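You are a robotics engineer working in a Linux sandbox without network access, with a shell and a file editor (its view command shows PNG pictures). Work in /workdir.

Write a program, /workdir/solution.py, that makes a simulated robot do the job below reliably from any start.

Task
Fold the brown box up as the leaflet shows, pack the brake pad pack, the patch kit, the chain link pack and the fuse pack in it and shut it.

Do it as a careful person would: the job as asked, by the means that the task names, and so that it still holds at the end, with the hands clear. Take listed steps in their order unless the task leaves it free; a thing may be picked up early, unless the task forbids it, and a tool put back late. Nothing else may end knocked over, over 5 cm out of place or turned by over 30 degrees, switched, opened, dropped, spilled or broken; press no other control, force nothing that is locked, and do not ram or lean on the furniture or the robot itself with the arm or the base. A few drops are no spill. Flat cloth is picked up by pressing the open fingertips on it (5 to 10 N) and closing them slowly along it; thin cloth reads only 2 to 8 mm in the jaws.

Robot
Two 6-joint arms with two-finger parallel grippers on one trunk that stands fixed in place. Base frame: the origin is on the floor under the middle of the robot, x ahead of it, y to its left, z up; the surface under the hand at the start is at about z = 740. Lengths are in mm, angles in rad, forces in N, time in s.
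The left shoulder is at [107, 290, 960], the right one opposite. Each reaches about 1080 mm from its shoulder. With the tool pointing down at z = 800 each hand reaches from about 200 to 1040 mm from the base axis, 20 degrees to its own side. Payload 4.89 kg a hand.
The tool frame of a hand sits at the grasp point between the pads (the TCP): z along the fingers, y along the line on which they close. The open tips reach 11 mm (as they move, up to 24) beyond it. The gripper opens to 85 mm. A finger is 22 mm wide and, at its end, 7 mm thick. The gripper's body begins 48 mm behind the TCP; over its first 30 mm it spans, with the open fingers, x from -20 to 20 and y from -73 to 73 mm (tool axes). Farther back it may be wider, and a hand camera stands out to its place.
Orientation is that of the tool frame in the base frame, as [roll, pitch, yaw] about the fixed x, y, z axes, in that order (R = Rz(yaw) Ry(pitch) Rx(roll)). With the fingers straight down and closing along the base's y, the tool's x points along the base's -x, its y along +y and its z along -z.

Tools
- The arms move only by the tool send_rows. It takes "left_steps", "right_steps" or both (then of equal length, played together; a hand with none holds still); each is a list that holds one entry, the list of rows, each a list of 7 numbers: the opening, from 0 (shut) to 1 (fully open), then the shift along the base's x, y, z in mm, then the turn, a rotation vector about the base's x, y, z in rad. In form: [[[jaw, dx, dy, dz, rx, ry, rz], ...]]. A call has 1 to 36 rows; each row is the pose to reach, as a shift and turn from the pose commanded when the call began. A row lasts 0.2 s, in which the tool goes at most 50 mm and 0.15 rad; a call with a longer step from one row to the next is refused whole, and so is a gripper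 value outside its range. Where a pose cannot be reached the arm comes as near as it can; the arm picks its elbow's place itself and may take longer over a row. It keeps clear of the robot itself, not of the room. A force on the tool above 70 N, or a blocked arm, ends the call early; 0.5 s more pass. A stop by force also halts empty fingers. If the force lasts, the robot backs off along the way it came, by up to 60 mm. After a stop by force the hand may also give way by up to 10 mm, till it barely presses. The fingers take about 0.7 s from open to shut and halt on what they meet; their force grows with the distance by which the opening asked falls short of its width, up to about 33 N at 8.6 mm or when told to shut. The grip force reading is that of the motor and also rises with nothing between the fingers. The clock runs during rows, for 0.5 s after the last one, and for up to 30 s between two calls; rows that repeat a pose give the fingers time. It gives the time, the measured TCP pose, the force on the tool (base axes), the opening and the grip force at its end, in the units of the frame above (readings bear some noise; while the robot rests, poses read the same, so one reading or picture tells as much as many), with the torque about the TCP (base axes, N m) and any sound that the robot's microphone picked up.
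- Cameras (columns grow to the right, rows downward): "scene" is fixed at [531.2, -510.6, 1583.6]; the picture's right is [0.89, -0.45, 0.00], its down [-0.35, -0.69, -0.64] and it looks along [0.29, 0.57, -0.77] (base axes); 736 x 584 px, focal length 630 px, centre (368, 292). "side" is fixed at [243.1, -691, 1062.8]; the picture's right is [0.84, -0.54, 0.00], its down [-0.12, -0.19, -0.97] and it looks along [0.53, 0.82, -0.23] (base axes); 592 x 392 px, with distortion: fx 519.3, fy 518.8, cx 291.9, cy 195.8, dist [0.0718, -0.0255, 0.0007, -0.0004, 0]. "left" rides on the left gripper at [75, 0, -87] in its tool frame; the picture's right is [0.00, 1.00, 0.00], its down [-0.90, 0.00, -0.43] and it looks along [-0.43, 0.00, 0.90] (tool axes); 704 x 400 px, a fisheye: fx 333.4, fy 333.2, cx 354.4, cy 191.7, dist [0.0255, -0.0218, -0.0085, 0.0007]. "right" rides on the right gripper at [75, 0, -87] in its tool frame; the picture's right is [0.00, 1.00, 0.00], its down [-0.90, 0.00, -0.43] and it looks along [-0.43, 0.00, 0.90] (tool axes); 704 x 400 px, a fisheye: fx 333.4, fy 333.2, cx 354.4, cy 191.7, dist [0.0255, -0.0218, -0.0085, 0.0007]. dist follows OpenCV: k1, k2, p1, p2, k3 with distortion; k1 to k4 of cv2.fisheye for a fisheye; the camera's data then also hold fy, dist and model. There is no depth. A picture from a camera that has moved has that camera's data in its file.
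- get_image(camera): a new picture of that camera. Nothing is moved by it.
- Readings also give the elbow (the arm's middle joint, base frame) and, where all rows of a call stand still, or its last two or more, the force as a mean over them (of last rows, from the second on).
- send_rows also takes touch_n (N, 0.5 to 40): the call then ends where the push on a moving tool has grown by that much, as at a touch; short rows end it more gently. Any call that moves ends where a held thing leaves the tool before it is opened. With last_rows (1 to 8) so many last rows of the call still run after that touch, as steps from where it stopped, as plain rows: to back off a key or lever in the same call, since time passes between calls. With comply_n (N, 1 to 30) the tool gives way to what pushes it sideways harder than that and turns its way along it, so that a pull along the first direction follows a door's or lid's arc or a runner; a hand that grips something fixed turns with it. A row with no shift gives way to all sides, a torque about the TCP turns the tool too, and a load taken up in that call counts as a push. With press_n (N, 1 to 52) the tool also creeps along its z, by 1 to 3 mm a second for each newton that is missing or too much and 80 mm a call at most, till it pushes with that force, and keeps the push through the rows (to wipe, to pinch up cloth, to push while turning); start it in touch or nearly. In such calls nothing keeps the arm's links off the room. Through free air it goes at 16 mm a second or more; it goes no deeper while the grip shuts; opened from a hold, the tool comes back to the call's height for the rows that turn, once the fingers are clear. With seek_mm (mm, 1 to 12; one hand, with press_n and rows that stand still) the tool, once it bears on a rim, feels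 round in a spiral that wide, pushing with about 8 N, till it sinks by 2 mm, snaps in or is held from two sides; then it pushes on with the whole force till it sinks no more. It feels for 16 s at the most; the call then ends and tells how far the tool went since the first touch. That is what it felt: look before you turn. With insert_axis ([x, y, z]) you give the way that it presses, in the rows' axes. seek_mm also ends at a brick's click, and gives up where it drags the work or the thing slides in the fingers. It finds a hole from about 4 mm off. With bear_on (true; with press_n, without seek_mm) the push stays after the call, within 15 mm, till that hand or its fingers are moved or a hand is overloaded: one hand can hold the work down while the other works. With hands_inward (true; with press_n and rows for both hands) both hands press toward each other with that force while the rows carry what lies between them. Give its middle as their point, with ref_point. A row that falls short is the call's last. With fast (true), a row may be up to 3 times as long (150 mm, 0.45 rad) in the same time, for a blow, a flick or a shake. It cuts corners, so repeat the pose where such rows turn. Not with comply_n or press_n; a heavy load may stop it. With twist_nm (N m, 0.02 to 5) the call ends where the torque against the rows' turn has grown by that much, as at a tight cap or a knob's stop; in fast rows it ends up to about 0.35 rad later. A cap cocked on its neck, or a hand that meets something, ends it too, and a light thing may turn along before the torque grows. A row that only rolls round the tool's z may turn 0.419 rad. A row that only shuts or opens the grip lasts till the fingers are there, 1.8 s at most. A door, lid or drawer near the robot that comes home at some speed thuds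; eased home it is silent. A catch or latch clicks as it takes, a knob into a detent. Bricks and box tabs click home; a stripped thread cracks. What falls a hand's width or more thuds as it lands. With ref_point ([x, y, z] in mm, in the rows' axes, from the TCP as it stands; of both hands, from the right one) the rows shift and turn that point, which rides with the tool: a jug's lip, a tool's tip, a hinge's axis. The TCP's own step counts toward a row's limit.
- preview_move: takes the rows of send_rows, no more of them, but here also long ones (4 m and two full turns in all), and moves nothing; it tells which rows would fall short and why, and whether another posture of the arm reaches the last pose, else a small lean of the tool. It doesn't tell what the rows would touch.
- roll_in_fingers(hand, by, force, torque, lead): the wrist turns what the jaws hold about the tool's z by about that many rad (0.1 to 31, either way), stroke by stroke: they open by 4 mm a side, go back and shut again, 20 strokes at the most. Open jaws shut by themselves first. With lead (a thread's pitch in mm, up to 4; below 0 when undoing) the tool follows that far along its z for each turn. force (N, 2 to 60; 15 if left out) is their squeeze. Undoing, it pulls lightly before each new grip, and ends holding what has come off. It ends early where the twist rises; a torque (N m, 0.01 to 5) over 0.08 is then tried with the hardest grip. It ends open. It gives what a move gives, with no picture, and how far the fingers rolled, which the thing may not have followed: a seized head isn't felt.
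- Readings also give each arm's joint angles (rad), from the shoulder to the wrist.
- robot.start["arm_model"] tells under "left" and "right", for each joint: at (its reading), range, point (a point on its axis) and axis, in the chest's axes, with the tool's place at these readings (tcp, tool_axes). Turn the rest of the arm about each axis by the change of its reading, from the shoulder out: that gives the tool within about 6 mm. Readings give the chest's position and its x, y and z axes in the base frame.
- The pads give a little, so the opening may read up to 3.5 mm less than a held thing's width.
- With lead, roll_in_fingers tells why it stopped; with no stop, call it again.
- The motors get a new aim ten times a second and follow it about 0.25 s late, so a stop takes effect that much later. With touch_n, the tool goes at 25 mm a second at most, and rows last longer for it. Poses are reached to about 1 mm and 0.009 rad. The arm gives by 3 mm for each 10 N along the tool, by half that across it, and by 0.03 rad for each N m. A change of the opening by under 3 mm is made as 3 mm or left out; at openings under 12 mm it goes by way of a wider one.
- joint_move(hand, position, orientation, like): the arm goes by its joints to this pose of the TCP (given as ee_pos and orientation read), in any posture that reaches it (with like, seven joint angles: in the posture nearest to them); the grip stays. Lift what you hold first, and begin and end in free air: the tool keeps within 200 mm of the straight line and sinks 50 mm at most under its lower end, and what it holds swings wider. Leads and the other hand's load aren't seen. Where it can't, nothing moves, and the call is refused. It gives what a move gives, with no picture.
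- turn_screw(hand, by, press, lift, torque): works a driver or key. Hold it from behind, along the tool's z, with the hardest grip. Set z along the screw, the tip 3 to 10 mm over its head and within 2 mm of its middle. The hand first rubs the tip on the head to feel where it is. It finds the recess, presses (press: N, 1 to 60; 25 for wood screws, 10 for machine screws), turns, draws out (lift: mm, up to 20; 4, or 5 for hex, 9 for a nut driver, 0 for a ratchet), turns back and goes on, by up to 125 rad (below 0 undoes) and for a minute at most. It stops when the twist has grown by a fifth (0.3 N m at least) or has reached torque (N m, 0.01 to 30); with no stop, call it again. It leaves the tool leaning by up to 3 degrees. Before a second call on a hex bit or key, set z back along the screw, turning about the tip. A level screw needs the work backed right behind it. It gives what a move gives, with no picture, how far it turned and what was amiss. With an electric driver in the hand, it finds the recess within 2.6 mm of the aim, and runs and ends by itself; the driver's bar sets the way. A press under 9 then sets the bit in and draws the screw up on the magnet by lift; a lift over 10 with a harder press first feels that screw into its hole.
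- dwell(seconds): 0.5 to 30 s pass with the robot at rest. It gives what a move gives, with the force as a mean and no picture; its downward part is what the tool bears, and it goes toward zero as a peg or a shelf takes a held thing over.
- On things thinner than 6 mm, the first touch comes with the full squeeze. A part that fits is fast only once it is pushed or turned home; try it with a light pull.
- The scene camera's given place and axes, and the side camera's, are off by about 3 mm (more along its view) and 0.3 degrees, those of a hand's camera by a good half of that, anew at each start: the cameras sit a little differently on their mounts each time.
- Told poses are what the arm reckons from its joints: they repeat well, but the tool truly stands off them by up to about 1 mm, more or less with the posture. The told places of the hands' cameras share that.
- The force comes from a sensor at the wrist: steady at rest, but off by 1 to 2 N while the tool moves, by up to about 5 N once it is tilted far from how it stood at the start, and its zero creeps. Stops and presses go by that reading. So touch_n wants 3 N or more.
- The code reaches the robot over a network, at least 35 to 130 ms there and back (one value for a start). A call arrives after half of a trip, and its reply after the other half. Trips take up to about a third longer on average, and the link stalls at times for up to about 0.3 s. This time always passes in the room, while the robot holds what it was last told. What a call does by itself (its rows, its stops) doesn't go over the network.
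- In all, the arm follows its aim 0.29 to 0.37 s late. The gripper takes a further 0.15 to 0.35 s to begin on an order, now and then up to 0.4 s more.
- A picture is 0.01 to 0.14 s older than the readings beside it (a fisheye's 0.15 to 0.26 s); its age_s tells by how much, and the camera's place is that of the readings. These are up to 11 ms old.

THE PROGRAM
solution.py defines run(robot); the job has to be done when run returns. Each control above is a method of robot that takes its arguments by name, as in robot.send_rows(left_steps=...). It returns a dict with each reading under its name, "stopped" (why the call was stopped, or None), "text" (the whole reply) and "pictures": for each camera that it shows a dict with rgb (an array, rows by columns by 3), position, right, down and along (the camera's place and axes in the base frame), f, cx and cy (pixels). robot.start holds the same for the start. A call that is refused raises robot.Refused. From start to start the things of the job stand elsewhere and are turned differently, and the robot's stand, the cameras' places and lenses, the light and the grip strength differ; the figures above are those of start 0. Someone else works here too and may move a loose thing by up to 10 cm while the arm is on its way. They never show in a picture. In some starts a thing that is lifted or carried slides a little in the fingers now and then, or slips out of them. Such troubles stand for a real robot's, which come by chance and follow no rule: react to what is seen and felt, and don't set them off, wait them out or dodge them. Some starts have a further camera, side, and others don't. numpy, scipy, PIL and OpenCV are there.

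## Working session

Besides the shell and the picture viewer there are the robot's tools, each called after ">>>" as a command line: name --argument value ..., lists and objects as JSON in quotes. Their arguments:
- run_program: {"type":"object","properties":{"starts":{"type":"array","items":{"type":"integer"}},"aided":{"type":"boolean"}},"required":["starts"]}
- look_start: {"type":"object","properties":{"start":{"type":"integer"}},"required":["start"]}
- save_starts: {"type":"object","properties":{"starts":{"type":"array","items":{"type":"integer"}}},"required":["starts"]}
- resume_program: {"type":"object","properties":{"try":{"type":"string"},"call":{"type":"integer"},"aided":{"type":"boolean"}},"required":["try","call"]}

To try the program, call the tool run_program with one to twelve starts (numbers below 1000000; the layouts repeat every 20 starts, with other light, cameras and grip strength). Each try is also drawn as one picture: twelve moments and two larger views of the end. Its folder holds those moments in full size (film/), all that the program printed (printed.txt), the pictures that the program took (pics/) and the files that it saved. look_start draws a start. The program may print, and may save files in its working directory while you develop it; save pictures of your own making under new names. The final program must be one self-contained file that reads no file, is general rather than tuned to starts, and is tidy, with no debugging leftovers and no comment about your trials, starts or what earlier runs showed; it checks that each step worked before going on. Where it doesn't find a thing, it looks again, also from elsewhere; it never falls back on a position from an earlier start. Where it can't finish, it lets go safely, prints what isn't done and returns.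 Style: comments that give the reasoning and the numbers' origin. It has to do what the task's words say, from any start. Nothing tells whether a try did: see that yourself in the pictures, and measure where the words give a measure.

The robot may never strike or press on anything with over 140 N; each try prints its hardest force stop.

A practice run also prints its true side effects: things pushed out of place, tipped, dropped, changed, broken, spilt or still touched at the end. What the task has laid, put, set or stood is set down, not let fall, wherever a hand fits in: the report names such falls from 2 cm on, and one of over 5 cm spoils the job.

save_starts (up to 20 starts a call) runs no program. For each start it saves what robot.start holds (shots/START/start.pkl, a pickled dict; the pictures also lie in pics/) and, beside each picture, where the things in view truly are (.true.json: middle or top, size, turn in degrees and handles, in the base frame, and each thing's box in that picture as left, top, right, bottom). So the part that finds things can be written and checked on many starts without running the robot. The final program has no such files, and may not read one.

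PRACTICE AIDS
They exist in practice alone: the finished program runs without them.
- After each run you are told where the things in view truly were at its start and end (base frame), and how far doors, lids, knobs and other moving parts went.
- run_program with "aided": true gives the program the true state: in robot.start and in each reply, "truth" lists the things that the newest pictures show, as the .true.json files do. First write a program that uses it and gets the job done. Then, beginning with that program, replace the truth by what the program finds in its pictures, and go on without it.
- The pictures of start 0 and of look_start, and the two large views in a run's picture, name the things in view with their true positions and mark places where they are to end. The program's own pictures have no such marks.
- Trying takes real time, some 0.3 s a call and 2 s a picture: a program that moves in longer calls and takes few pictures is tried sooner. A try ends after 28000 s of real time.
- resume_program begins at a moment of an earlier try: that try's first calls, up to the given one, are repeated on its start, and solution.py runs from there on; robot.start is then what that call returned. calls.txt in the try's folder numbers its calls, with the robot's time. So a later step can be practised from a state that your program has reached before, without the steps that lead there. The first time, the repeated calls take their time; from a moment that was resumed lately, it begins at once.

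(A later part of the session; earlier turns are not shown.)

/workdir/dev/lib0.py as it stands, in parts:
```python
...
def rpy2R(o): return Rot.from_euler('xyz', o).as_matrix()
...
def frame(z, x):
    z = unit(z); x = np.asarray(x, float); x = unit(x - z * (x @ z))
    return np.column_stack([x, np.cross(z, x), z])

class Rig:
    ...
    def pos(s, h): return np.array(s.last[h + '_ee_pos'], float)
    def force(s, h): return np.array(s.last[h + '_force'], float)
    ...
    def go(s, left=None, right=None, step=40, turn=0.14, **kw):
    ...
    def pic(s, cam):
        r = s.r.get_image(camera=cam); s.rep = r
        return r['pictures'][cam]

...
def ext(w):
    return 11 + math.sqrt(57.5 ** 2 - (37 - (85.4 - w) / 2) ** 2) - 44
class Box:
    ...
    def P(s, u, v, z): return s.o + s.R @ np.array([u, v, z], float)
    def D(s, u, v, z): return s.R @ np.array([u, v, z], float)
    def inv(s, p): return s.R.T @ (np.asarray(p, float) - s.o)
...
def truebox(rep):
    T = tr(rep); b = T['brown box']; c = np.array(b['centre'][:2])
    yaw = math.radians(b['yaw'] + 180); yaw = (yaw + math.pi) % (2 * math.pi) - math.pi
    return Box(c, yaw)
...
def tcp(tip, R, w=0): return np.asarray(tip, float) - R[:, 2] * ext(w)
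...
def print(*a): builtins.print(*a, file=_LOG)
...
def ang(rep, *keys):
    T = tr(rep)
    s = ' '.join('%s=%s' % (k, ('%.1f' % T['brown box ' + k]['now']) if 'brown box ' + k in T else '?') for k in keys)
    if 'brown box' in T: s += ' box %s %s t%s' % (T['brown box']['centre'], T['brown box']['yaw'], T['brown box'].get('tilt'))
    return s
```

>>> run_program --starts '[4]' --aided true

```text
start 4: the program ran to its end; ended at 68 s after 32 calls; force stops 0; side effects: none; picture: runs/004_start4/film.png
truly, at the start (base frame, mm): brown box middle [545.0, 73.0, 741.0], turned -171.0 degrees; brake pad pack middle [493.0, 322.0, 750.0], turned 130.0 degrees; brown box inside top [545.0, 71.0, 743.0], turned -171.0 degrees; patch kit middle [657.0, 532.0, 750.0], turned -102.0 degrees; chain link pack middle [714.0, 300.0, 749.0], turned -15.0 degrees; fuse pack middle [586.0, 395.0, 749.0], turned -88.0 degrees; brown box back wall middle [563.0, -37.0, 741.0], turned to -0.0 degrees (shut 90.0, open 0.0); brown box left back ear middle [682.0, -17.0, 741.0], turned to 0.0 degrees (shut 90.0, open 0.0); brown box right back ear middle [443.0, -56.0, 741.0], turned to 0.0 degrees (shut 90.0, open 0.0); brown box left side middle [664.0, 92.0, 741.0], turned to 0.0 degrees (shut 90.0, open 0.0); brown box inner wall middle [518.0, 237.0, 741.0], turned to -0.0 degrees (shut 90.0, open 0.0); brown box right side middle [425.0, 53.0, 741.0], turned to 0.0 degrees (shut 90.0, open 0.0); brown box lid middle [580.0, -142.0, 741.0], turned to 0.0 degrees (shut 90.0, open 0.0); brown box wall top middle [522.0, 210.0, 741.0], turned to -0.0 degrees (shut 90.0, open 0.0); brown box front wall middle [527.0, 182.0, 741.0], turned to -0.0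 degrees (shut 90.0, open 0.0); brown box left lid wing middle [690.0, -127.0, 741.0], turned to 0.0 degrees (shut 90.0, open 0.0)
truly, at the end (base frame, mm): brown box middle [547.0, 70.0, 742.0], turned -170.0 degrees; brake pad pack middle [493.0, 322.0, 750.0], turned 130.0 degrees; brown box inside top [547.0, 68.0, 743.0], turned -170.0 degrees; patch kit middle [657.0, 532.0, 750.0], turned -102.0 degrees; chain link pack middle [714.0, 300.0, 749.0], turned -15.0 degrees; fuse pack middle [586.0, 395.0, 749.0], turned -88.0 degrees; brown box right side middle [428.0, 50.0, 742.0], turned to 0.7 degrees (shut 90.0, open 0.0); brown box inner wall middle [520.0, 234.0, 742.0], turned to -0.0 degrees (shut 90.0, open 0.0); brown box right back ear middle [446.0, -60.0, 742.0], turned to 0.0 degrees (shut 90.0, open 0.0); brown box wall top middle [524.0, 207.0, 742.0], turned to -0.0 degrees (shut 90.0, open 0.0); brown box right front ear middle [409.0, 160.0, 742.0], turned to 0.0 degrees (shut 90.0, open 0.0); brown box front wall middle [529.0, 179.0, 742.0], turned to 0.0 degrees (shut 90.0, open 0.0); brown box back wall middle [565.0, -40.0, 742.0], turned to -0.0 degrees (shut 90.0, open 0.0); brown box right lid wing middle [474.0, -166.0, 742.0], turned to 0.0 degrees (shut 90.0, open 0.0); brown box left front ear middle [648.0, 201.0, 742.0], turned to 0.0 degrees (shut 90.0, open 0.0); brown box lid middle [583.0, -145.0, 741.0], turned to 0.0 degrees (shut 90.0, open 0.0)
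truly, parts that move: brown box back wall turns from 90 (shut) to 0 (open) degrees: -0 at the start, -0 to -0 on the way, -0 at the end; brown box left back ear turns from 90 (shut) to 0 (open) degrees: 0 at the start, 0 to 0 on the way, 0 at the end; brown box right back ear turns from 90 (shut) to 0 (open) degrees: 0 at the start, 0 to 0 on the way, 0 at the end; brown box left side turns from 90 (shut) to 0 (open) degrees: 0 at the start, 0 to 0 on the way, 0 at the end; brown box inner wall turns from 90 (shut) to 0 (open) degrees: -0 at the start, -0 to -0 on the way, -0 at the end; brown box right side turns from 90 (shut) to 0 (open) degrees: 0 at the start, 0 to 3.2 on the way, 0.7 at the end; brown box lid turns from 90 (shut) to 0 (open) degrees: 0 at the start, 0 to 0 on the way, 0 at the end; brown box wall top turns from 90 (shut) to 0 (open) degrees: -0 at the start, -0 to -0 on the way, -0 at the end
```

```bash
cd /workdir; d=$(ls -d runs/* | tail -1); ls $d; cut -c1-200 $d/log.txt
```

```text
calls.txt
film
film.png
log.txt
pics
printed.txt
solution.py
L press tip [40.7 56.8  2.6] FR [-0.  -0.2  0.1] FL [-2.9  7.2 21.6] right side=0.0 box [546.0, 71.0, 741.0] -171.0 t0
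0
right_grip_force: 24.0
right_joint angles: [0.684, 0.497, 0.0, 2.023, 2.517, 1.576, 0.529]
right_elbow: [213.2, -287.1, 1334.1]
left joints allow a turn about the tool's z of: [3.316, -2.618]
chest position: [-0.4, -0.0, 959.8]
chest axes: [[1.0, 0.0, 0.0005], [0.0, 1.0, 0.0], [-0.0005, 0.0, 1.0]]
STOP stopped in row 7 (right hand): the force on the tool changed by as much as was asked; the commanded pose now lies on the row's line, as far along as the tool got
R touch tip [-165.9  -29.8   -0.5] FR [ 0.1 -0.   0.3] FL [-4.7  9.3 24.7] right side=0.0 box [546.0, 71.0, 741.0] -171.0 t0
in tip [-157.7  -30.3   -0. ] FR [-0.  -0.2  0. ] FL [-4.3  8.9 24.5] right side=0.0 box [546.0, 71.0, 741.0] -171.0 t0
in tip [-155.8  -30.1   -0.7] FR [-0.4 -0.3  0.9] FL [-4.2  8.5 24.5] right side=0.0 box [546.0, 71.0, 741.0] -171.0 t0
in tip [-155.3  -30.    -0.4] FR [-1.9 -0.1 -0.2] FL [-4.1  8.  24.2] right side=0.0 box [546.0, 71.0, 741.0] -171.0 t0
in tip [-155.1  -30.5   -0.4] FR [-2.8 -0.8 -0.3] FL [-3.8  7.5 23.9] right side=0.0 box [547.0, 71.0, 741.0] -171.0 t0
arc 3 tip [-155.1  -30.4    1.6] FR [-2.4 -0.6 -0.2] FL [-3.6  7.4 23.9] right side=1.7 box [547.0, 71.0, 741.0] -171.0 t0
arc 6 tip [-154.4  -30.3    4.4] FR [-2.6 -0.5 -0.1] FL [-2.9  6.7 23.7] right side=3.2 box [547.0, 70.0, 741.0] -171.0 t0
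arc 10 tip [-153.5  -30.8    7.4] FR [-0.3  0.4 -0.2] FL [-2.3  4.6 23.7] right side=0.8 box [547.0, 70.0, 741.0] -170.0 t0
arc 15 tip [-152.2  -30.4   11.4] FR [-0.2  0.  -0.2] FL [-2.2  4.8 23.4] right side=0.8 box [547.0, 70.0, 741.0] -170.0 t0
right side=0.8 box [547.0, 70.0, 741.0] -170.0 t0
arc 25 tip [-149.7  -30.5   17.9] FR [-0.3 -0.2 -0.1] FL [-1.9  4.4 23.6] right side=0.8 box [547.0, 70.0, 741.0] -170.0 t0
arc 35 tip [-145.   -30.4   24.4] FR [-0.4  0.2 -0.2] FL [-1.9  4.2 23.6] right side=0.8 box [547.0, 70.0, 741.0] -170.0 t0
arc 45 tip [-139.9  -30.6   29.8] FR [-0.1 -0.1 -0.1] FL [-1.9  4.2 23.6] right side=0.8 box [547.0, 70.0, 741.0] -170.0 t0
right side=0.8 box [547.0, 70.0, 741.0] -170.0 t0
arc 60 tip [-130.3  -30.1   35.2] FR [ 0.   0.  -0.1] FL [-2.   4.2 23.7] right side=0.8 box [547.0, 70.0, 741.0] -170.0 t0
arc 75 tip [-118.9  -30.5   37. ] FR [-0.1  0.  -0.3] FL [-1.8  3.9 23.8] right side=0.8 box [547.0, 70.0, 741.0] -171.0 t0
arc 90 tip [-107.3  -30.5   37. ] FR [-0.5  0.3  0. ] FL [-1.9  4.  23.8] right side=0.8 box [547.0, 70.0, 741.0] -171.0 t0
right side=0.8 box [547.0, 70.0, 741.0] -171.0 t0
over tip [-106.4  -30.9   33.5] FR [-0.3  0.5 -0.1] FL [-1.8  3.9 23.6] right side=0.8 box [547.0, 70.0, 741.0] -171.0 t0
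back tip [-154.7  -30.5   33.8] FR [ 0.2 -0.1  0.2] FL [-1.5  3.7 23.4] right side=0.8 box [547.0, 70.0, 741.0] -171.0 t0
over tip [-95.2 -30.6  33.9] FR [-0.4  0.3  0. ] FL [-3.   5.  26.2] right side=0.7 box [547.0, 70.0, 741.0] -171.0 t0
back tip [-155.1  -29.8   33.9] FR [ 0.4 -0.1  0.3] FL [-2.7  4.7 26.3] right side=0.7 box [547.0, 70.0, 741.0] -171.0 t0
over tip [-86.2 -30.5  33.7] FR [-0.5 -0.2 -0.1] FL [-2.5  4.7 25.9] right side=0.7 box [547.0, 70.0, 741.0] -171.0 t0
back tip [-155.4  -30.6   34. ] FR [ 0.   0.2 -0.2] FL [-2.4  4.3 26.1] right side=0.7 box [547.0, 70.0, 741.0] -171.0 t0
over tip [-75.6 -30.3  34. ] FR [-0.4  0.1 -0.1] FL [-2.   4.1 26.2] right side=0.7 box [547.0, 70.0, 741.0] -171.0 t0
back tip [-155.2  -30.7   34.2] FR [ 0.2 -0.3 -0.2] FL [-2.2  3.9 26. ] right side=0.7 box [547.0, 70.0, 741.0] -171.0 t0
wait tip [-155.2  -30.7   34.1] FR [ 0.1 -0.1 -0.1] FL [-2.2  3.7 25.8] right side=0.7 box [547.0, 70.0, 741.0] -171.0 t0
```

```bash
cd /workdir; cat > dev/e2.py <<'E'
def run(robot):
    g = Rig(robot)
    B = truebox(robot.start)
    def log(tag, h='right'):
        r = g.last
        tip = B.inv(g.pos(h) + rpy2R(r[h + '_orientation'])[:, 2] * ext(0))
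        print(tag, 'tip', tip.round(1), 'FR', (B.R.T @ g.force('right')).round(1), 'FL', (B.R.T @ g.force('left')).round(1), ang(r, 'right side'))
    RL = frame(B.D(0, 0, -1), B.D(1, 0, 0) * -1)
    RR = frame(B.D(0.1, 0, -1), B.D(-1, 0, 0))
    g.go(left=[(tcp(B.P(50, 20, 120), RL, 85), RL, 1), (tcp(B.P(50, 20, 8), RL, 85), RL, 1)], right=[(tcp(B.P(-165, 0, 120), RR), RR, 0), (tcp(B.P(-165, 0, 8), RR), RR, 0)])
    g.go(left=[(None, None)] * 5, press_n=30, bear_on=True); log('L press', 'left'); print(g.last['left_opening'], g.last['text'][-200:])
    RR = frame(B.D(0, 0, -1), B.D(-1, 0, 0))
    g.go(right=[(tcp(B.P(-165, 0, 5), RR), RR, 0)])
    g.go(right=[(g.p['right'] - 15 * Z, None)], touch_n=3, step=2); log('R touch')
    z0 = B.inv(g.p['right'])[2] - ext(0) + 0.3
    def at(u, z): return tcp(B.P(u - 11, 0, z), RR)
    g.go(right=[(at(-147, z0), None)] + [(None, None)] * 2); log('in')
    L = 45
    def arc(a):
        t = math.radians(a); return (at(-96.5 - L * math.cos(t), z0 + L * math.sin(t)), None)
    g.go(right=[arc(0), arc(2), arc(5), arc(10), arc(15)], step=5); log('arc 15')
    for a in (25, 35, 45, 60, 75, 90):
        g.go(right=[arc(a)] + [(None, None)] * 2, step=3); log('arc %d' % a)
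        if a in (45, 90): g.pic('left'); print(ang(g.rep, 'right side'))
    for u in (-96.5, -85, -75, -65):
        g.go(right=[(at(u, 34), None)] + [(None, None)] * 2, step=3); log('over')
        g.go(right=[(at(-145, 34), None)] + [(None, None)] * 2, step=8); log('back')
    g.last = robot.dwell(seconds=5); log('wait')
    g.pic('scene'); g.pic('left')
E
cat dev/lib0.py dev/e2.py > solution.py
```

```text
(no output)
```

>>> run_program --starts '[4]' --aided true

```text
start 4: the program ran to its end; ended at 58 s after 25 calls; force stops 0; side effects: spares box is still touched; picture: runs/005_start4/film.png
truly, at the start (base frame, mm): brown box middle [545.0, 73.0, 741.0], turned -171.0 degrees; brake pad pack middle [493.0, 322.0, 750.0], turned 130.0 degrees; brown box inside top [545.0, 71.0, 743.0], turned -171.0 degrees; patch kit middle [657.0, 532.0, 750.0], turned -102.0 degrees; chain link pack middle [714.0, 300.0, 749.0], turned -15.0 degrees; fuse pack middle [586.0, 395.0, 749.0], turned -88.0 degrees; brown box back wall middle [563.0, -37.0, 741.0], turned to -0.0 degrees (shut 90.0, open 0.0); brown box left back ear middle [682.0, -17.0, 741.0], turned to 0.0 degrees (shut 90.0, open 0.0); brown box right back ear middle [443.0, -56.0, 741.0], turned to 0.0 degrees (shut 90.0, open 0.0); brown box left side middle [664.0, 92.0, 741.0], turned to 0.0 degrees (shut 90.0, open 0.0); brown box inner wall middle [518.0, 237.0, 741.0], turned to -0.0 degrees (shut 90.0, open 0.0); brown box right side middle [425.0, 53.0, 741.0], turned to 0.0 degrees (shut 90.0, open 0.0); brown box lid middle [580.0, -142.0, 741.0], turned to 0.0 degrees (shut 90.0, open 0.0); brown box wall top middle [522.0, 210.0, 741.0], turned to -0.0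 degrees (shut 90.0, open 0.0); brown box front wall middle [527.0, 182.0, 741.0], turned to -0.0 degrees (shut 90.0, open 0.0); brown box left lid wing middle [690.0, -127.0, 741.0], turned to 0.0 degrees (shut 90.0, open 0.0)
truly, at the end (base frame, mm): brown box middle [547.0, 72.0, 741.0], turned -171.0 degrees; brake pad pack middle [493.0, 322.0, 750.0], turned 130.0 degrees; brown box inside top [547.0, 71.0, 743.0], turned -171.0 degrees; patch kit middle [657.0, 532.0, 750.0], turned -102.0 degrees; chain link pack middle [714.0, 300.0, 749.0], turned -15.0 degrees; fuse pack middle [586.0, 395.0, 749.0], turned -88.0 degrees; brown box right side middle [428.0, 53.0, 741.0], turned to 0.0 degrees (shut 90.0, open 0.0); brown box left side middle [667.0, 92.0, 741.0], turned to 0.1 degrees (shut 90.0, open 0.0); brown box front wall middle [529.0, 182.0, 741.0], turned to 0.0 degrees (shut 90.0, open 0.0); brown box left front ear middle [648.0, 203.0, 742.0], turned to 0.0 degrees (shut 90.0, open 0.0); brown box wall top middle [524.0, 210.0, 742.0], turned to -0.0 degrees (shut 90.0, open 0.0); brown box right front ear middle [409.0, 164.0, 742.0], turned to -0.0 degrees (shut 90.0, open 0.0); brown box right back ear middle [446.0, -57.0, 742.0], turned to 0.0 degrees (shut 90.0, open 0.0); brown box back wall middle [565.0, -37.0, 741.0], turned to 0.1 degrees (shut 90.0, open 0.0); brown box left back ear middle [685.0, -17.0, 742.0], turned to 0.1 degrees (shut 90.0, open 0.0); brown box inner wall middle [520.0, 237.0, 742.0], turned to -0.0 degrees (shut 90.0, open 0.0)
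truly, parts that move: brown box back wall turns from 90 (shut) to 0 (open) degrees: -0 at the start, -0 to 0.1 on the way, 0.1 at the end; brown box left back ear turns from 90 (shut) to 0 (open) degrees: 0 at the start, 0 to 0.1 on the way, 0.1 at the end; brown box right back ear turns from 90 (shut) to 0 (open) degrees: 0 at the start, 0 to 0 on the way, 0 at the end; brown box left side turns from 90 (shut) to 0 (open) degrees: 0 at the start, 0 to 0.1 on the way, 0.1 at the end; brown box inner wall turns from 90 (shut) to 0 (open) degrees: -0 at the start, -0 to -0 on the way, -0 at the end; brown box right side turns from 90 (shut) to 0 (open) degrees: 0 at the start, 0 to 9.1 on the way, 0 at the end; brown box lid turns from 90 (shut) to 0 (open) degrees: 0 at the start, 0 to 0 on the way, 0 at the end; brown box wall top turns from 90 (shut) to 0 (open) degrees: -0 at the start, -0 to -0 on the way, -0 at the end
```

```bash
cd /workdir; d=$(ls -d runs/* | tail -1); cut -c1-200 $d/log.txt
```

```text
L press tip [ 49.7  19.5 -11.3] FR [ 0.1  0.2 -0.1] FL [-7.1  4.2 28.5] right side=0.0 box [545.0, 73.0, 741.0] -171.0 t0
85.7 lbow: [208.9, -270.0, 1328.1]
left joints allow a turn about the tool's z of: [3.491, -2.443]
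chest position: [-0.8, -0.0, 960.1]
chest axes: [[1.0, 0.0, 0.0007], [0.0, 1.0, 0.0], [-0.0007, 0.0, 1.0]]
STOP stopped in row 6 (right hand): the force on the tool changed by as much as was asked; the commanded pose now lies on the row's line, as far along as the tool got
R touch tip [-166.2   -0.    -0.7] FR [-0.  -0.1  0.3] FL [-7.7  4.5 31.3] right side=0.0 box [545.0, 73.0, 741.0] -171.0 t0
in tip [-157.4   -0.1   -0.5] FR [-0.2 -0.1  0.6] FL [-7.5  4.2 31.3] right side=0.0 box [545.0, 73.0, 741.0] -171.0 t0
arc 15 tip [-153.4   -0.6   10.1] FR [-7.   0.1 -1.5] FL [-2.2  1.3 29.7] right side=9.1 box [547.0, 72.0, 741.0] -171.0 t0
arc 25 tip [-147.3    0.2   18.8] FR [ 0.2  0.2 -0.1] FL [-2.5  1.3 29.8] right side=0.0 box [547.0, 72.0, 741.0] -171.0 t0
arc 35 tip [-143.6    0.2   25.2] FR [ 0.1 -0.  -0.3] FL [-2.3  1.4 29.9] right side=0.0 box [547.0, 72.0, 741.0] -171.0 t0
arc 45 tip [-138.2    0.1   31.7] FR [ 0.2 -0.2 -0.5] FL [-2.3  1.2 29.9] right side=0.0 box [547.0, 72.0, 741.0] -171.0 t0
right side=0.0 box [547.0, 72.0, 741.0] -171.0 t0
arc 60 tip [-129.4   -0.5   38.7] FR [-0.3  0.2 -0.3] FL [-2.2  1.3 29.8] right side=0.0 box [547.0, 72.0, 741.0] -171.0 t0
arc 75 tip [-118.4    0.1   42.9] FR [-0.2  0.1 -0.1] FL [-2.1  1.2 29.9] right side=0.0 box [547.0, 72.0, 741.0] -171.0 t0
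arc 90 tip [-106.5    0.    44.9] FR [-0.  -0.1  0. ] FL [-2.4  1.2 29.7] right side=0.0 box [547.0, 72.0, 741.0] -171.0 t0
right side=0.0 box [547.0, 72.0, 741.0] -171.0 t0
over tip [-106.6   -0.2   33.9] FR [0.  0.1 0.2] FL [-2.3  1.3 29.7] right side=0.0 box [547.0, 72.0, 741.0] -171.0 t0
back tip [-155.1    0.    34. ] FR [ 0.3  0.1 -0.2] FL [-2.3  1.2 29.8] right side=0.0 box [547.0, 72.0, 741.0] -171.0 t0
over tip [-95.   -0.2  34. ] FR [-0.5  0.2  0. ] FL [-2.2  1.3 29.8] right side=0.0 box [547.0, 72.0, 741.0] -171.0 t0
back tip [-154.9   -0.3   34.1] FR [0.  0.  0.3] FL [-1.9  1.1 29.5] right side=0.0 box [547.0, 72.0, 741.0] -171.0 t0
over tip [-84.8   0.   34.1] FR [-0.6  0.2 -0.2] FL [-2.1  1.  29.5] right side=0.0 box [547.0, 72.0, 741.0] -171.0 t0
back tip [-155.    -0.1   34.4] FR [ 0.2 -0.   0.3] FL [-2.1  0.9 29.9] right side=0.0 box [547.0, 72.0, 741.0] -171.0 t0
over tip [-83.6  -0.1  34. ] FR [-0.4 -0.2 -0.1] FL [-2.   1.1 29.6] right side=0.0 box [547.0, 72.0, 741.0] -171.0 t0
back tip [-163.4   -0.1   34.5] FR [-0.1  0.3  0.2] FL [-1.9  1.2 29.7] right side=0.0 box [547.0, 72.0, 741.0] -171.0 t0
wait tip [-163.3   -0.1   34.5] FR [0.2 0.5 0.1] FL [-1.7  1.1 29.5] right side=0.0 box [547.0, 72.0, 741.0] -171.0 t0
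```

```bash
cd /workdir; cat > dev/e2.py <<'E'
def run(robot):
    g = Rig(robot)
    B = truebox(robot.start)
    def log(tag, h='right'):
        r = g.last
        tip = B.inv(g.pos(h) + rpy2R(r[h + '_orientation'])[:, 2] * ext(0))
        print(tag, 'tip', tip.round(1), 'FR', (B.R.T @ g.force('right')).round(1), 'FL', (B.R.T @ g.force('left')).round(1), ang(r, 'right side'))
    RL = frame(B.D(0, 0, -1), B.D(1, 0, 0) * -1)
    RR = frame(B.D(0.1, 0, -1), B.D(-1, 0, 0))
    g.go(left=[(tcp(B.P(70, 20, 120), RL, 85), RL, 1), (tcp(B.P(70, 20, 8), RL, 85), RL, 1)], right=[(tcp(B.P(-165, 0, 120), RR), RR, 0), (tcp(B.P(-165, 0, 8), RR), RR, 0)])
    g.go(left=[(None, None)] * 5, press_n=35, bear_on=True); log('L press', 'left')
    RR = frame(B.D(0, 0, -1), B.D(-1, 0, 0))
    g.go(right=[(tcp(B.P(-165, 0, 5), RR), RR, 0)])
    g.go(right=[(g.p['right'] - 15 * Z, None)], touch_n=3, step=2); log('R touch')
    z0 = B.inv(g.p['right'])[2] - ext(0) + 0.0
    def at(u, z): return tcp(B.P(u - 11, 0, z), RR)
    g.go(right=[(at(-147, z0), None)] + [(None, None)] * 2); log('in')
    L = 42
    def arc(a):
        t = math.radians(a); return (at(-96.5 - L * math.cos(t), z0 + L * math.sin(t)), None)
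    g.go(right=[arc(0), arc(0)], step=5); log('arc 0')
    for a in (3, 6, 10, 15, 20, 25, 35, 45, 60, 75):
        L = 42 + min(a, 30) / 10
        g.go(right=[arc(a)], step=4); log('arc %d' % a)
        if a in (45, 90): g.pic('left'); print(ang(g.rep, 'right side'))
    for u in (-105, -96.5, -88, -80, -72, -64):
        g.go(right=[(at(u, 30), None)] + [(None, None)] * 2, step=6); log('over')
        g.go(right=[(at(-145, 30), None)] + [(None, None)] * 2, step=12); log('back')
    g.last = robot.dwell(seconds=5); log('wait')
    g.pic('scene'); g.pic('left')
E
cat dev/lib0.py dev/e2.py > solution.py
```

```text
(no output)
```

>>> run_program --starts '[4]' --aided true

```text
start 4: the program ran to its end; ended at 61 s after 32 calls; force stops 0; side effects: spares box is still touched; picture: runs/006_start4/film.png
truly, at the start (base frame, mm): brown box middle [545.0, 73.0, 741.0], turned -171.0 degrees; brake pad pack middle [493.0, 322.0, 750.0], turned 130.0 degrees; brown box inside top [545.0, 71.0, 743.0], turned -171.0 degrees; patch kit middle [657.0, 532.0, 750.0], turned -102.0 degrees; chain link pack middle [714.0, 300.0, 749.0], turned -15.0 degrees; fuse pack middle [586.0, 395.0, 749.0], turned -88.0 degrees; brown box back wall middle [563.0, -37.0, 741.0], turned to -0.0 degrees (shut 90.0, open 0.0); brown box left back ear middle [682.0, -17.0, 741.0], turned to 0.0 degrees (shut 90.0, open 0.0); brown box right back ear middle [443.0, -56.0, 741.0], turned to 0.0 degrees (shut 90.0, open 0.0); brown box left side middle [664.0, 92.0, 741.0], turned to 0.0 degrees (shut 90.0, open 0.0); brown box inner wall middle [518.0, 237.0, 741.0], turned to -0.0 degrees (shut 90.0, open 0.0); brown box right side middle [425.0,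 53.0, 741.0], turned to 0.0 degrees (shut 90.0, open 0.0); brown box lid middle [580.0, -142.0, 741.0], turned to 0.0 degrees (shut 90.0, open 0.0); brown box wall top middle [522.0, 210.0, 741.0], turned to -0.0 degrees (shut 90.0, open 0.0); brown box front wall middle [527.0, 182.0, 741.0], turned to -0.0 degrees (shut 90.0, open 0.0); brown box left lid wing middle [690.0, -127.0, 741.0], turned to 0.0 degrees (shut 90.0, open 0.0)
truly, at the end (base frame, mm): brown box middle [548.0, 72.0, 741.0], turned -171.0 degrees; brake pad pack middle [493.0, 322.0, 750.0], turned 130.0 degrees; brown box inside top [548.0, 71.0, 743.0], turned -171.0 degrees; patch kit middle [657.0, 532.0, 750.0], turned -102.0 degrees; chain link pack middle [714.0, 300.0, 749.0], turned -15.0 degrees; fuse pack middle [586.0, 395.0, 749.0], turned -88.0 degrees; brown box left side middle [667.0, 92.0, 741.0], turned to 0.1 degrees (shut 90.0, open 0.0); brown box right side middle [428.0, 53.0, 742.0], turned to 0.0 degrees (shut 90.0, open 0.0); brown box left front ear middle [649.0, 203.0, 742.0], turned to 0.0 degrees (shut 90.0, open 0.0); brown box front wall middle [529.0, 182.0, 742.0], turned to 0.0 degrees (shut 90.0, open 0.0); brown box right front ear middle [410.0, 164.0, 742.0], turned to 0.0 degrees (shut 90.0, open 0.0); brown box right back ear middle [446.0, -56.0, 742.0], turned to 0.1 degrees (shut 90.0, open 0.0); brown box wall top middle [525.0, 210.0, 742.0], turned to -0.0 degrees (shut 90.0, open 0.0); brown box left back ear middle [685.0, -17.0, 742.0], turned to 0.1 degrees (shut 90.0, open 0.0); brown box back wall middle [566.0, -37.0, 741.0], turned to 0.1 degrees (shut 90.0, open 0.0); brown box inner wall middle [520.0, 237.0, 742.0], turned to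 -0.0 degrees (shut 90.0, open 0.0)
truly, parts that move: brown box back wall turns from 90 (shut) to 0 (open) degrees: -0 at the start, -0 to 0.1 on the way, 0.1 at the end; brown box left back ear turns from 90 (shut) to 0 (open) degrees: 0 at the start, 0 to 0.1 on the way, 0.1 at the end; brown box right back ear turns from 90 (shut) to 0 (open) degrees: 0 at the start, 0 to 0.1 on the way, 0.1 at the end; brown box left side turns from 90 (shut) to 0 (open) degrees: 0 at the start, 0 to 0.1 on the way, 0.1 at the end; brown box inner wall turns from 90 (shut) to 0 (open) degrees: -0 at the start, -0 to -0 on the way, -0 at the end; brown box right side turns from 90 (shut) to 0 (open) degrees: 0 at the start, 0 to 10.2 on the way, 0 at the end; brown box lid turns from 90 (shut) to 0 (open) degrees: 0 at the start, 0 to 0 on the way, 0 at the end; brown box wall top turns from 90 (shut) to 0 (open) degrees: -0 at the start, -0 to -0 on the way, -0 at the end
```

```bash
cd /workdir; d=$(ls -d runs/* | tail -1); cut -c1-200 $d/log.txt
```

```text
L press tip [ 70.2  19.3 -11.3] FR [ 0.2 -0.  -0.1] FL [-7.5  2.7 31.9] right side=0.0 box [545.0, 73.0, 741.0] -171.0 t0
STOP stopped in row 5 (right hand): the force on the tool changed by as much as was asked; the commanded pose now lies on the row's line, as far along as the tool got
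R touch tip [-165.1    0.7   -0.6] FR [0.2 0.1 0.3] FL [-7.9  3.2 34.6] right side=0.0 box [545.0, 73.0, 741.0] -171.0 t0
in tip [-157.5   -0.6   -0.5] FR [-0.   0.6  1.2] FL [-7.6  2.9 34.2] right side=0.0 box [545.0, 73.0, 741.0] -171.0 t0
arc 0 tip [-154.7   -0.9   -0.2] FR [-14.6  -1.1   5.3] FL [-2.9  2.1 33.8] right side=-0.0 box [547.0, 73.0, 741.0] -171.0 t0
arc 3 tip [-154.4   -1.1    0.2] FR [-11.6  -0.8  -0.7] FL [-3.3  1.7 35. ] right side=0.4 box [547.0, 73.0, 741.0] -171.0 t0
arc 6 tip [-154.2   -1.3    1.4] FR [-11.7  -0.8  -1.1] FL [-1.7  3.2 35. ] right side=2.1 box [547.0, 73.0, 741.0] -171.0 t0
arc 10 tip [-153.8   -1.4    4.8] FR [-11.1  -1.   -1.8] FL [-1.6  2.9 34.7] right side=6.3 box [547.0, 73.0, 741.0] -171.0 t0
arc 15 tip [-153.1   -1.3    8.2] FR [-8.9 -0.  -2.6] FL [-1.2  2.9 34.9] right side=10.2 box [547.0, 73.0, 741.0] -171.0 t0
arc 20 tip [-148.8   -0.7   14.5] FR [-0.3 -0.2 -0.1] FL [-1.4  2.8 35. ] right side=0.0 box [547.0, 73.0, 741.0] -171.0 t0
arc 25 tip [-147.9   -0.5   18.8] FR [-0.3  0.  -0.1] FL [-1.2  2.4 34.9] right side=0.0 box [547.0, 73.0, 741.0] -171.0 t0
arc 35 tip [-144.9   -0.7   25.7] FR [-0.2  0.1  0. ] FL [-1.3  2.9 35.4] right side=0.0 box [547.0, 73.0, 741.0] -171.0 t0
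arc 45 tip [-139.6   -0.4   31.7] FR [-0.3  0.1 -0.2] FL [-1.3  2.6 35.1] right side=0.0 box [547.0, 73.0, 741.0] -171.0 t0
right side=0.0 box [547.0, 73.0, 741.0] -171.0 t0
arc 60 tip [-130.4   -0.6   39. ] FR [-0.6  0.1 -0.2] FL [-1.5  3.  35.2] right side=0.0 box [547.0, 73.0, 741.0] -171.0 t0
arc 75 tip [-119.6   -0.5   43.9] FR [-0.1  0.   0.1] FL [-1.4  2.7 35. ] right side=0.0 box [547.0, 73.0, 741.0] -171.0 t0
over tip [-116.7   -0.4   31. ] FR [-0.3  0.2  0.3] FL [-1.5  2.8 35.1] right side=0.0 box [547.0, 73.0, 741.0] -171.0 t0
back tip [-156.4   -0.4   30.5] FR [ 0.1 -0.  -0.1] FL [-1.3  2.6 35.2] right side=0.0 box [547.0, 73.0, 741.0] -171.0 t0
over tip [-107.9   -0.3   31.1] FR [-0.2  0.  -0.3] FL [-1.1  2.2 35. ] right side=0.0 box [547.0, 73.0, 741.0] -171.0 t0
back tip [-156.5   -0.6   30.3] FR [0.1 0.2 0.4] FL [-1.1  2.4 35. ] right side=0.0 box [547.0, 73.0, 741.0] -171.0 t0
over tip [-99.4  -0.4  30.4] FR [ 0.1 -0.1  0.2] FL [-1.2  2.1 35. ] right side=0.0 box [547.0, 73.0, 741.0] -171.0 t0
back tip [-156.5   -0.8   30.2] FR [ 0.3 -0.1 -0.1] FL [-1.1  2.3 34.9] right side=0.0 box [547.0, 73.0, 741.0] -171.0 t0
over tip [-91.5  -0.   30.5] FR [-0.3  0.  -0.1] FL [-1.2  2.2 34.8] right side=0.0 box [548.0, 73.0, 741.0] -171.0 t0
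back tip [-156.4   -0.2   30.8] FR [ 0.7 -0.   0. ] FL [-1.1  2.1 34.6] right side=0.0 box [548.0, 73.0, 741.0] -171.0 t0
over tip [-83.1  -0.3  30.9] FR [-0.1  0.2  0. ] FL [-1.1  1.9 34.8] right side=0.0 box [548.0, 73.0, 741.0] -171.0 t0
back tip [-155.9   -0.4   30.7] FR [0.  0.1 0. ] FL [-1.2  2.  34.8] right side=0.0 box [548.0, 73.0, 741.0] -171.0 t0
over tip [-75.3  -0.7  30.7] FR [0.1 0.3 0.2] FL [-0.9  1.9 34.7] right side=0.0 box [548.0, 72.0, 741.0] -171.0 t0
back tip [-156.1   -0.9   30.7] FR [0.3 0.2 0.2] FL [-0.9  1.9 34.6] right side=0.0 box [548.0, 72.0, 741.0] -171.0 t0
wait tip [-156.1   -0.9   30.7] FR [ 0.2 -0.   0. ] FL [-1.   1.8 34.8] right side=0.0 box [548.0, 72.0, 741.0] -171.0 t0
```

```bash
cd /workdir; cat > dev/e2.py <<'E'
def run(robot):
    g = Rig(robot)
    B = truebox(robot.start)
    def log(tag, h='right'):
        r = g.last
        tip = B.inv(g.pos(h) + rpy2R(r[h + '_orientation'])[:, 2] * ext(0))
        print(tag, 'tip', tip.round(1), 'FR', (B.R.T @ g.force('right')).round(1), 'FL', (B.R.T @ g.force('left')).round(1), ang(r, 'right side'))
    RL = frame(B.D(0, 0, -1), B.D(1, 0, 0) * -1)
    RR = frame(B.D(0.1, 0, -1), B.D(-1, 0, 0))
    g.go(left=[(tcp(B.P(70, 20, 120), RL, 85), RL, 1), (tcp(B.P(70, 20, 8), RL, 85), RL, 1)], right=[(tcp(B.P(-165, 0, 120), RR), RR, 0), (tcp(B.P(-165, 0, 8), RR), RR, 0)])
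    g.go(left=[(None, None)] * 5, press_n=45, bear_on=True); log('L press', 'left')
    RR = frame(B.D(0, 0, -1), B.D(-1, 0, 0))
    g.go(right=[(tcp(B.P(-165, 0, 5), RR), RR, 0)])
    g.go(right=[(g.p['right'] - 15 * Z, None)], touch_n=3, step=2); log('R touch')
    z0 = B.inv(g.p['right'])[2] - ext(0) + 0.0
    def at(u, z): return tcp(B.P(u - 11, 0, z), RR)
    g.go(right=[(at(-147, z0), None)] + [(None, None)] * 2); log('in')
    L = 38
    def arc(a):
        t = math.radians(a); return (at(-96.5 + 11 * math.cos(t/2) - 49 * math.cos(t), z0 + (49 - 3 - a/15) * math.sin(t)), None)
    g.go(right=[arc(0), arc(0)], step=5); log('arc 0')
    for a in (5, 10, 15, 20, 25, 30, 40, 50, 60, 70):
        g.go(right=[arc(a)], step=4); log('arc %d' % a)
    g.go(right=[(g.p['right'] + 15 * Z, None), (at(-150, 60), None), (at(-150, 8), None)], step=10); log('released')
    g.pic('left')
    for u in (-125, -115, -105, -96.5, -88, -80, -72, -64):
        z = 8 if u < -120 else 20 if u < -110 else 30
        g.go(right=[(at(u, z), None)] + [(None, None)] * 2, step=6); log('over')
        g.go(right=[(at(-145, z), None)] + [(None, None)] * 2, step=12); log('back')
    g.last = robot.dwell(seconds=15); log('wait')
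    g.pic('scene'); g.pic('left')
E
cat dev/lib0.py dev/e2.py > solution.py
```

```text
(no output)
```

>>> run_program --starts '[4]' --aided true

```text
start 4: the program ran to its end; ended at 82 s after 37 calls; force stops 0; side effects: spares box is still touched; picture: runs/007_start4/film.png
truly, at the start (base frame, mm): brown box middle [545.0, 73.0, 741.0], turned -171.0 degrees; brake pad pack middle [493.0, 322.0, 750.0], turned 130.0 degrees; brown box inside top [545.0, 71.0, 743.0], turned -171.0 degrees; patch kit middle [657.0, 532.0, 750.0], turned -102.0 degrees; chain link pack middle [714.0, 300.0, 749.0], turned -15.0 degrees; fuse pack middle [586.0, 395.0, 749.0], turned -88.0 degrees; brown box back wall middle [563.0, -37.0, 741.0], turned to -0.0 degrees (shut 90.0, open 0.0); brown box left back ear middle [682.0, -17.0, 741.0], turned to 0.0 degrees (shut 90.0, open 0.0); brown box right back ear middle [443.0, -56.0, 741.0], turned to 0.0 degrees (shut 90.0, open 0.0); brown box left side middle [664.0, 92.0, 741.0], turned to 0.0 degrees (shut 90.0, open 0.0); brown box inner wall middle [518.0, 237.0, 741.0], turned to -0.0 degrees (shut 90.0, open 0.0); brown box right side middle [425.0, 53.0, 741.0], turned to 0.0 degrees (shut 90.0, open 0.0); brown box lid middle [580.0, -142.0, 741.0], turned to 0.0 degrees (shut 90.0, open 0.0); brown box wall top middle [522.0, 210.0, 741.0], turned to -0.0 degrees (shut 90.0, open 0.0); brown box front wall middle [527.0, 182.0, 741.0], turned to -0.0 degrees (shut 90.0, open 0.0); brown box left lid wing middle [690.0, -127.0, 741.0], turned to 0.0 degrees (shut 90.0, open 0.0)
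truly, at the end (base frame, mm): brown box middle [550.0, 73.0, 741.0], turned -171.0 degrees; brake pad pack middle [493.0, 322.0, 750.0], turned 130.0 degrees; brown box inside top [550.0, 71.0, 743.0], turned -171.0 degrees; patch kit middle [657.0, 532.0, 750.0], turned -102.0 degrees; chain link pack middle [714.0, 300.0, 749.0], turned -15.0 degrees; fuse pack middle [586.0, 395.0, 749.0], turned -88.0 degrees; brown box left side middle [670.0, 92.0, 742.0], turned to 0.1 degrees (shut 90.0, open 0.0); brown box right side middle [446.0, 55.0, 765.0], turned to 69.8 degrees (shut 90.0, open 0.0); brown box left front ear middle [651.0, 203.0, 742.0], turned to 0.0 degrees (shut 90.0, open 0.0); brown box front wall middle [532.0, 182.0, 742.0], turned to 0.1 degrees (shut 90.0, open 0.0); brown box right front ear middle [428.0, 166.0, 764.0], turned to -0.2 degrees (shut 90.0, open 0.0); brown box right back ear middle [464.0, -54.0, 764.0], turned to -0.2 degrees (shut 90.0, open 0.0); brown box wall top middle [527.0, 210.0, 742.0], turned to -0.0 degrees (shut 90.0, open 0.0); brown box left back ear middle [687.0, -17.0, 742.0], turned to 0.1 degrees (shut 90.0, open 0.0); brown box back wall middle [568.0, -37.0, 742.0], turned to 0.1 degrees (shut 90.0, open 0.0); brown box inner wall middle [523.0, 237.0, 742.0], turned to -0.0 degrees (shut 90.0, open 0.0)
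truly, parts that move: brown box back wall turns from 90 (shut) to 0 (open) degrees: -0 at the start, -0 to 0.2 on the way, 0.1 at the end; brown box left back ear turns from 90 (shut) to 0 (open) degrees: 0 at the start, 0 to 0.1 on the way, 0.1 at the end; brown box right back ear turns from 90 (shut) to 0 (open) degrees: 0 at the start, -0.2 to 0 on the way, -0.2 at the end; brown box left side turns from 90 (shut) to 0 (open) degrees: 0 at the start, 0 to 0.1 on the way, 0.1 at the end; brown box inner wall turns from 90 (shut) to 0 (open) degrees: -0 at the start, -0 to -0 on the way, -0 at the end; brown box right side turns from 90 (shut) to 0 (open) degrees: 0 at the start, 0 to 134.2 on the way, 69.8 at the end; brown box lid turns from 90 (shut) to 0 (open) degrees: 0 at the start, 0 to 0 on the way, 0 at the end; brown box wall top turns from 90 (shut) to 0 (open) degrees: -0 at the start, -0 to -0 on the way, -0 at the end
```

```bash
cd /workdir; d=$(ls -d runs/* | tail -1); cut -c1-200 $d/log.txt
```

```text
L press tip [ 70.2  19.3 -11.5] FR [ 0.2 -0.  -0.1] FL [-10.4   4.8  43.5] right side=0.0 box [545.0, 73.0, 741.0] -171.0 t0
STOP stopped in row 5 (right hand): the force on the tool changed by as much as was asked; the commanded pose now lies on the row's line, as far along as the tool got
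R touch tip [-164.3    0.5   -0.6] FR [-0.1 -1.2  2.2] FL [-10.5   4.8  45.9] right side=0.0 box [545.0, 73.0, 741.0] -171.0 t0
in tip [-158.9   -0.3   -0.6] FR [-0.8  0.8  1.8] FL [-10.4   4.5  45.9] right side=0.0 box [545.0, 73.0, 741.0] -171.0 t0
arc 0 tip [-153.3   -0.7   -0.3] FR [-20.4  -1.8   7.5] FL [-1.5  3.  43.2] right side=-0.0 box [548.0, 73.0, 741.0] -171.0 t0
arc 5 tip [-152.7   -1.3    0.8] FR [-17.7  -1.6  -0.4] FL [-0.1  2.8 43.2] right side=1.3 box [549.0, 73.0, 741.0] -171.0 t0
arc 10 tip [-152.2   -1.3    5.2] FR [-18.   -1.4  -0.5] FL [ 0.2  2.8 42.9] right side=6.3 box [549.0, 73.0, 741.0] -171.0 t0
arc 15 tip [-151.5   -1.4    8.6] FR [-17.9  -1.7  -1.1] FL [ 0.6  2.5 43. ] right side=10.6 box [549.0, 73.0, 741.0] -171.0 t0
arc 20 tip [-150.2   -1.8   11.9] FR [-18.   -1.8  -1.2] FL [ 1.8  2.5 42.7] right side=14.8 box [550.0, 73.0, 741.0] -171.0 t0
arc 25 tip [-149.    -1.6   15.5] FR [-18.7  -2.7   0.3] FL [ 2.3  2.4 42.4] right side=18.9 box [550.0, 73.0, 741.0] -171.0 t0
arc 30 tip [-147.6   -1.5   19.4] FR [-20.7  -2.2   2.4] FL [ 3.4  2.1 43.7] right side=23.8 box [550.0, 73.0, 741.0] -171.0 t0
arc 40 tip [-142.3   -1.3   28.4] FR [-22.1  -4.1   9.1] FL [ 4.4  2.1 43.6] right side=36.0 box [550.0, 73.0, 741.0] -171.0 t0
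arc 50 tip [-135.9   -1.2   36.2] FR [-20.3  -4.4  15. ] FL [ 4.3  1.8 43.5] right side=48.1 box [550.0, 73.0, 741.0] -171.0 t0
arc 60 tip [-126.5   -1.3   42.4] FR [-16.6  -5.1  20.4] FL [ 4.7  2.1 43.9] right side=61.2 box [550.0, 73.0, 741.0] -171.0 t0
arc 70 tip [-118.1   -1.1   46.2] FR [-11.7  -3.6  21.8] FL [ 3.8  2.  44. ] right side=72.4 box [550.0, 73.0, 741.0] -171.0 t0
released tip [-161.7   -0.7    8.4] FR [ 0.2  0.2 -0.1] FL [ 2.5  1.8 45. ] right side=34.2 box [550.0, 73.0, 741.0] -171.0 t0
over tip [-137.7   -0.3    7.9] FR [-4.4 -0.6  1.8] FL [ 2.5  2.  44.6] right side=45.3 box [550.0, 73.0, 741.0] -171.0 t0
back tip [-156.5   -0.4    7.8] FR [0.2 0.1 0.3] FL [ 2.4  1.8 44.8] right side=34.4 box [550.0, 73.0, 741.0] -171.0 t0
over tip [-128.    -0.2   20.7] FR [-4.4  0.7  1.9] FL [ 2.8  1.8 44.6] right side=60.2 box [550.0, 73.0, 741.0] -171.0 t0
back tip [-156.3   -0.8   19.5] FR [ 0.3  0.1 -0.1] FL [ 2.3  1.8 45. ] right side=34.4 box [550.0, 73.0, 741.0] -171.0 t0
over tip [-117.6   -0.5   30.3] FR [-4.6 -0.2  1.6] FL [ 2.5  1.6 44.6] right side=73.4 box [550.0, 73.0, 741.0] -171.0 t0
back tip [-156.3   -0.7   29.7] FR [ 0.2 -0.2  0.1] FL [ 2.4  2.1 44.9] right side=37.0 box [550.0, 73.0, 741.0] -171.0 t0
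over tip [-104.7   -0.1   48.6] FR [-6.4 -4.8 42.1] FL [ 4.2  2.  43.4] right side=87.1 box [550.0, 73.0, 741.0] -171.0 t0
back tip [-156.3   -0.7   30.1] FR [0.6 0.1 0.2] FL [ 2.7  1.8 44.7] right side=38.8 box [550.0, 73.0, 741.0] -171.0 t0
over tip [-101.1   -0.5   30.5] FR [-5.4 -0.6  2.7] FL [ 2.8  1.9 44.6] right side=95.3 box [550.0, 73.0, 741.0] -171.0 t0
back tip [-156.7   -0.7   30.2] FR [ 0.4 -0.1  0. ] FL [ 2.8  2.1 44.5] right side=47.5 box [550.0, 73.0, 741.0] -171.0 t0
over tip [-93.6  -0.4  29.3] FR [-5.9 -0.2  0.3] FL [ 2.7  1.9 44.5] right side=109.6 box [550.0, 73.0, 741.0] -171.0 t0
back tip [-156.2   -0.8   30.4] FR [ 0.1 -0.  -0.1] FL [ 2.7  1.7 44.8] right side=55.2 box [550.0, 73.0, 741.0] -171.0 t0
over tip [-85.   -0.8  30. ] FR [-4.8 -0.3  0.6] FL [ 2.8  2.  44.4] right side=123.7 box [550.0, 73.0, 741.0] -171.0 t0
back tip [-156.7   -0.6   29.9] FR [-0.  -0.1  0.1] FL [ 2.6  1.8 44.9] right side=63.0 box [550.0, 73.0, 741.0] -171.0 t0
over tip [-76.2  -0.6  29.8] FR [-4.6  0.   1.4] FL [ 2.8  1.9 44.5] right side=134.2 box [550.0, 73.0, 741.0] -171.0 t0
back tip [-156.5   -0.7   29.7] FR [-0.1 -0.3 -0.2] FL [ 2.4  1.8 44.7] right side=69.8 box [550.0, 73.0, 741.0] -171.0 t0
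wait tip [-156.4   -0.7   29.7] FR [ 0.1 -0.4 -0.3] FL [ 2.2  2.1 44.7] right side=69.8 box [550.0, 73.0, 741.0] -171.0 t0
```

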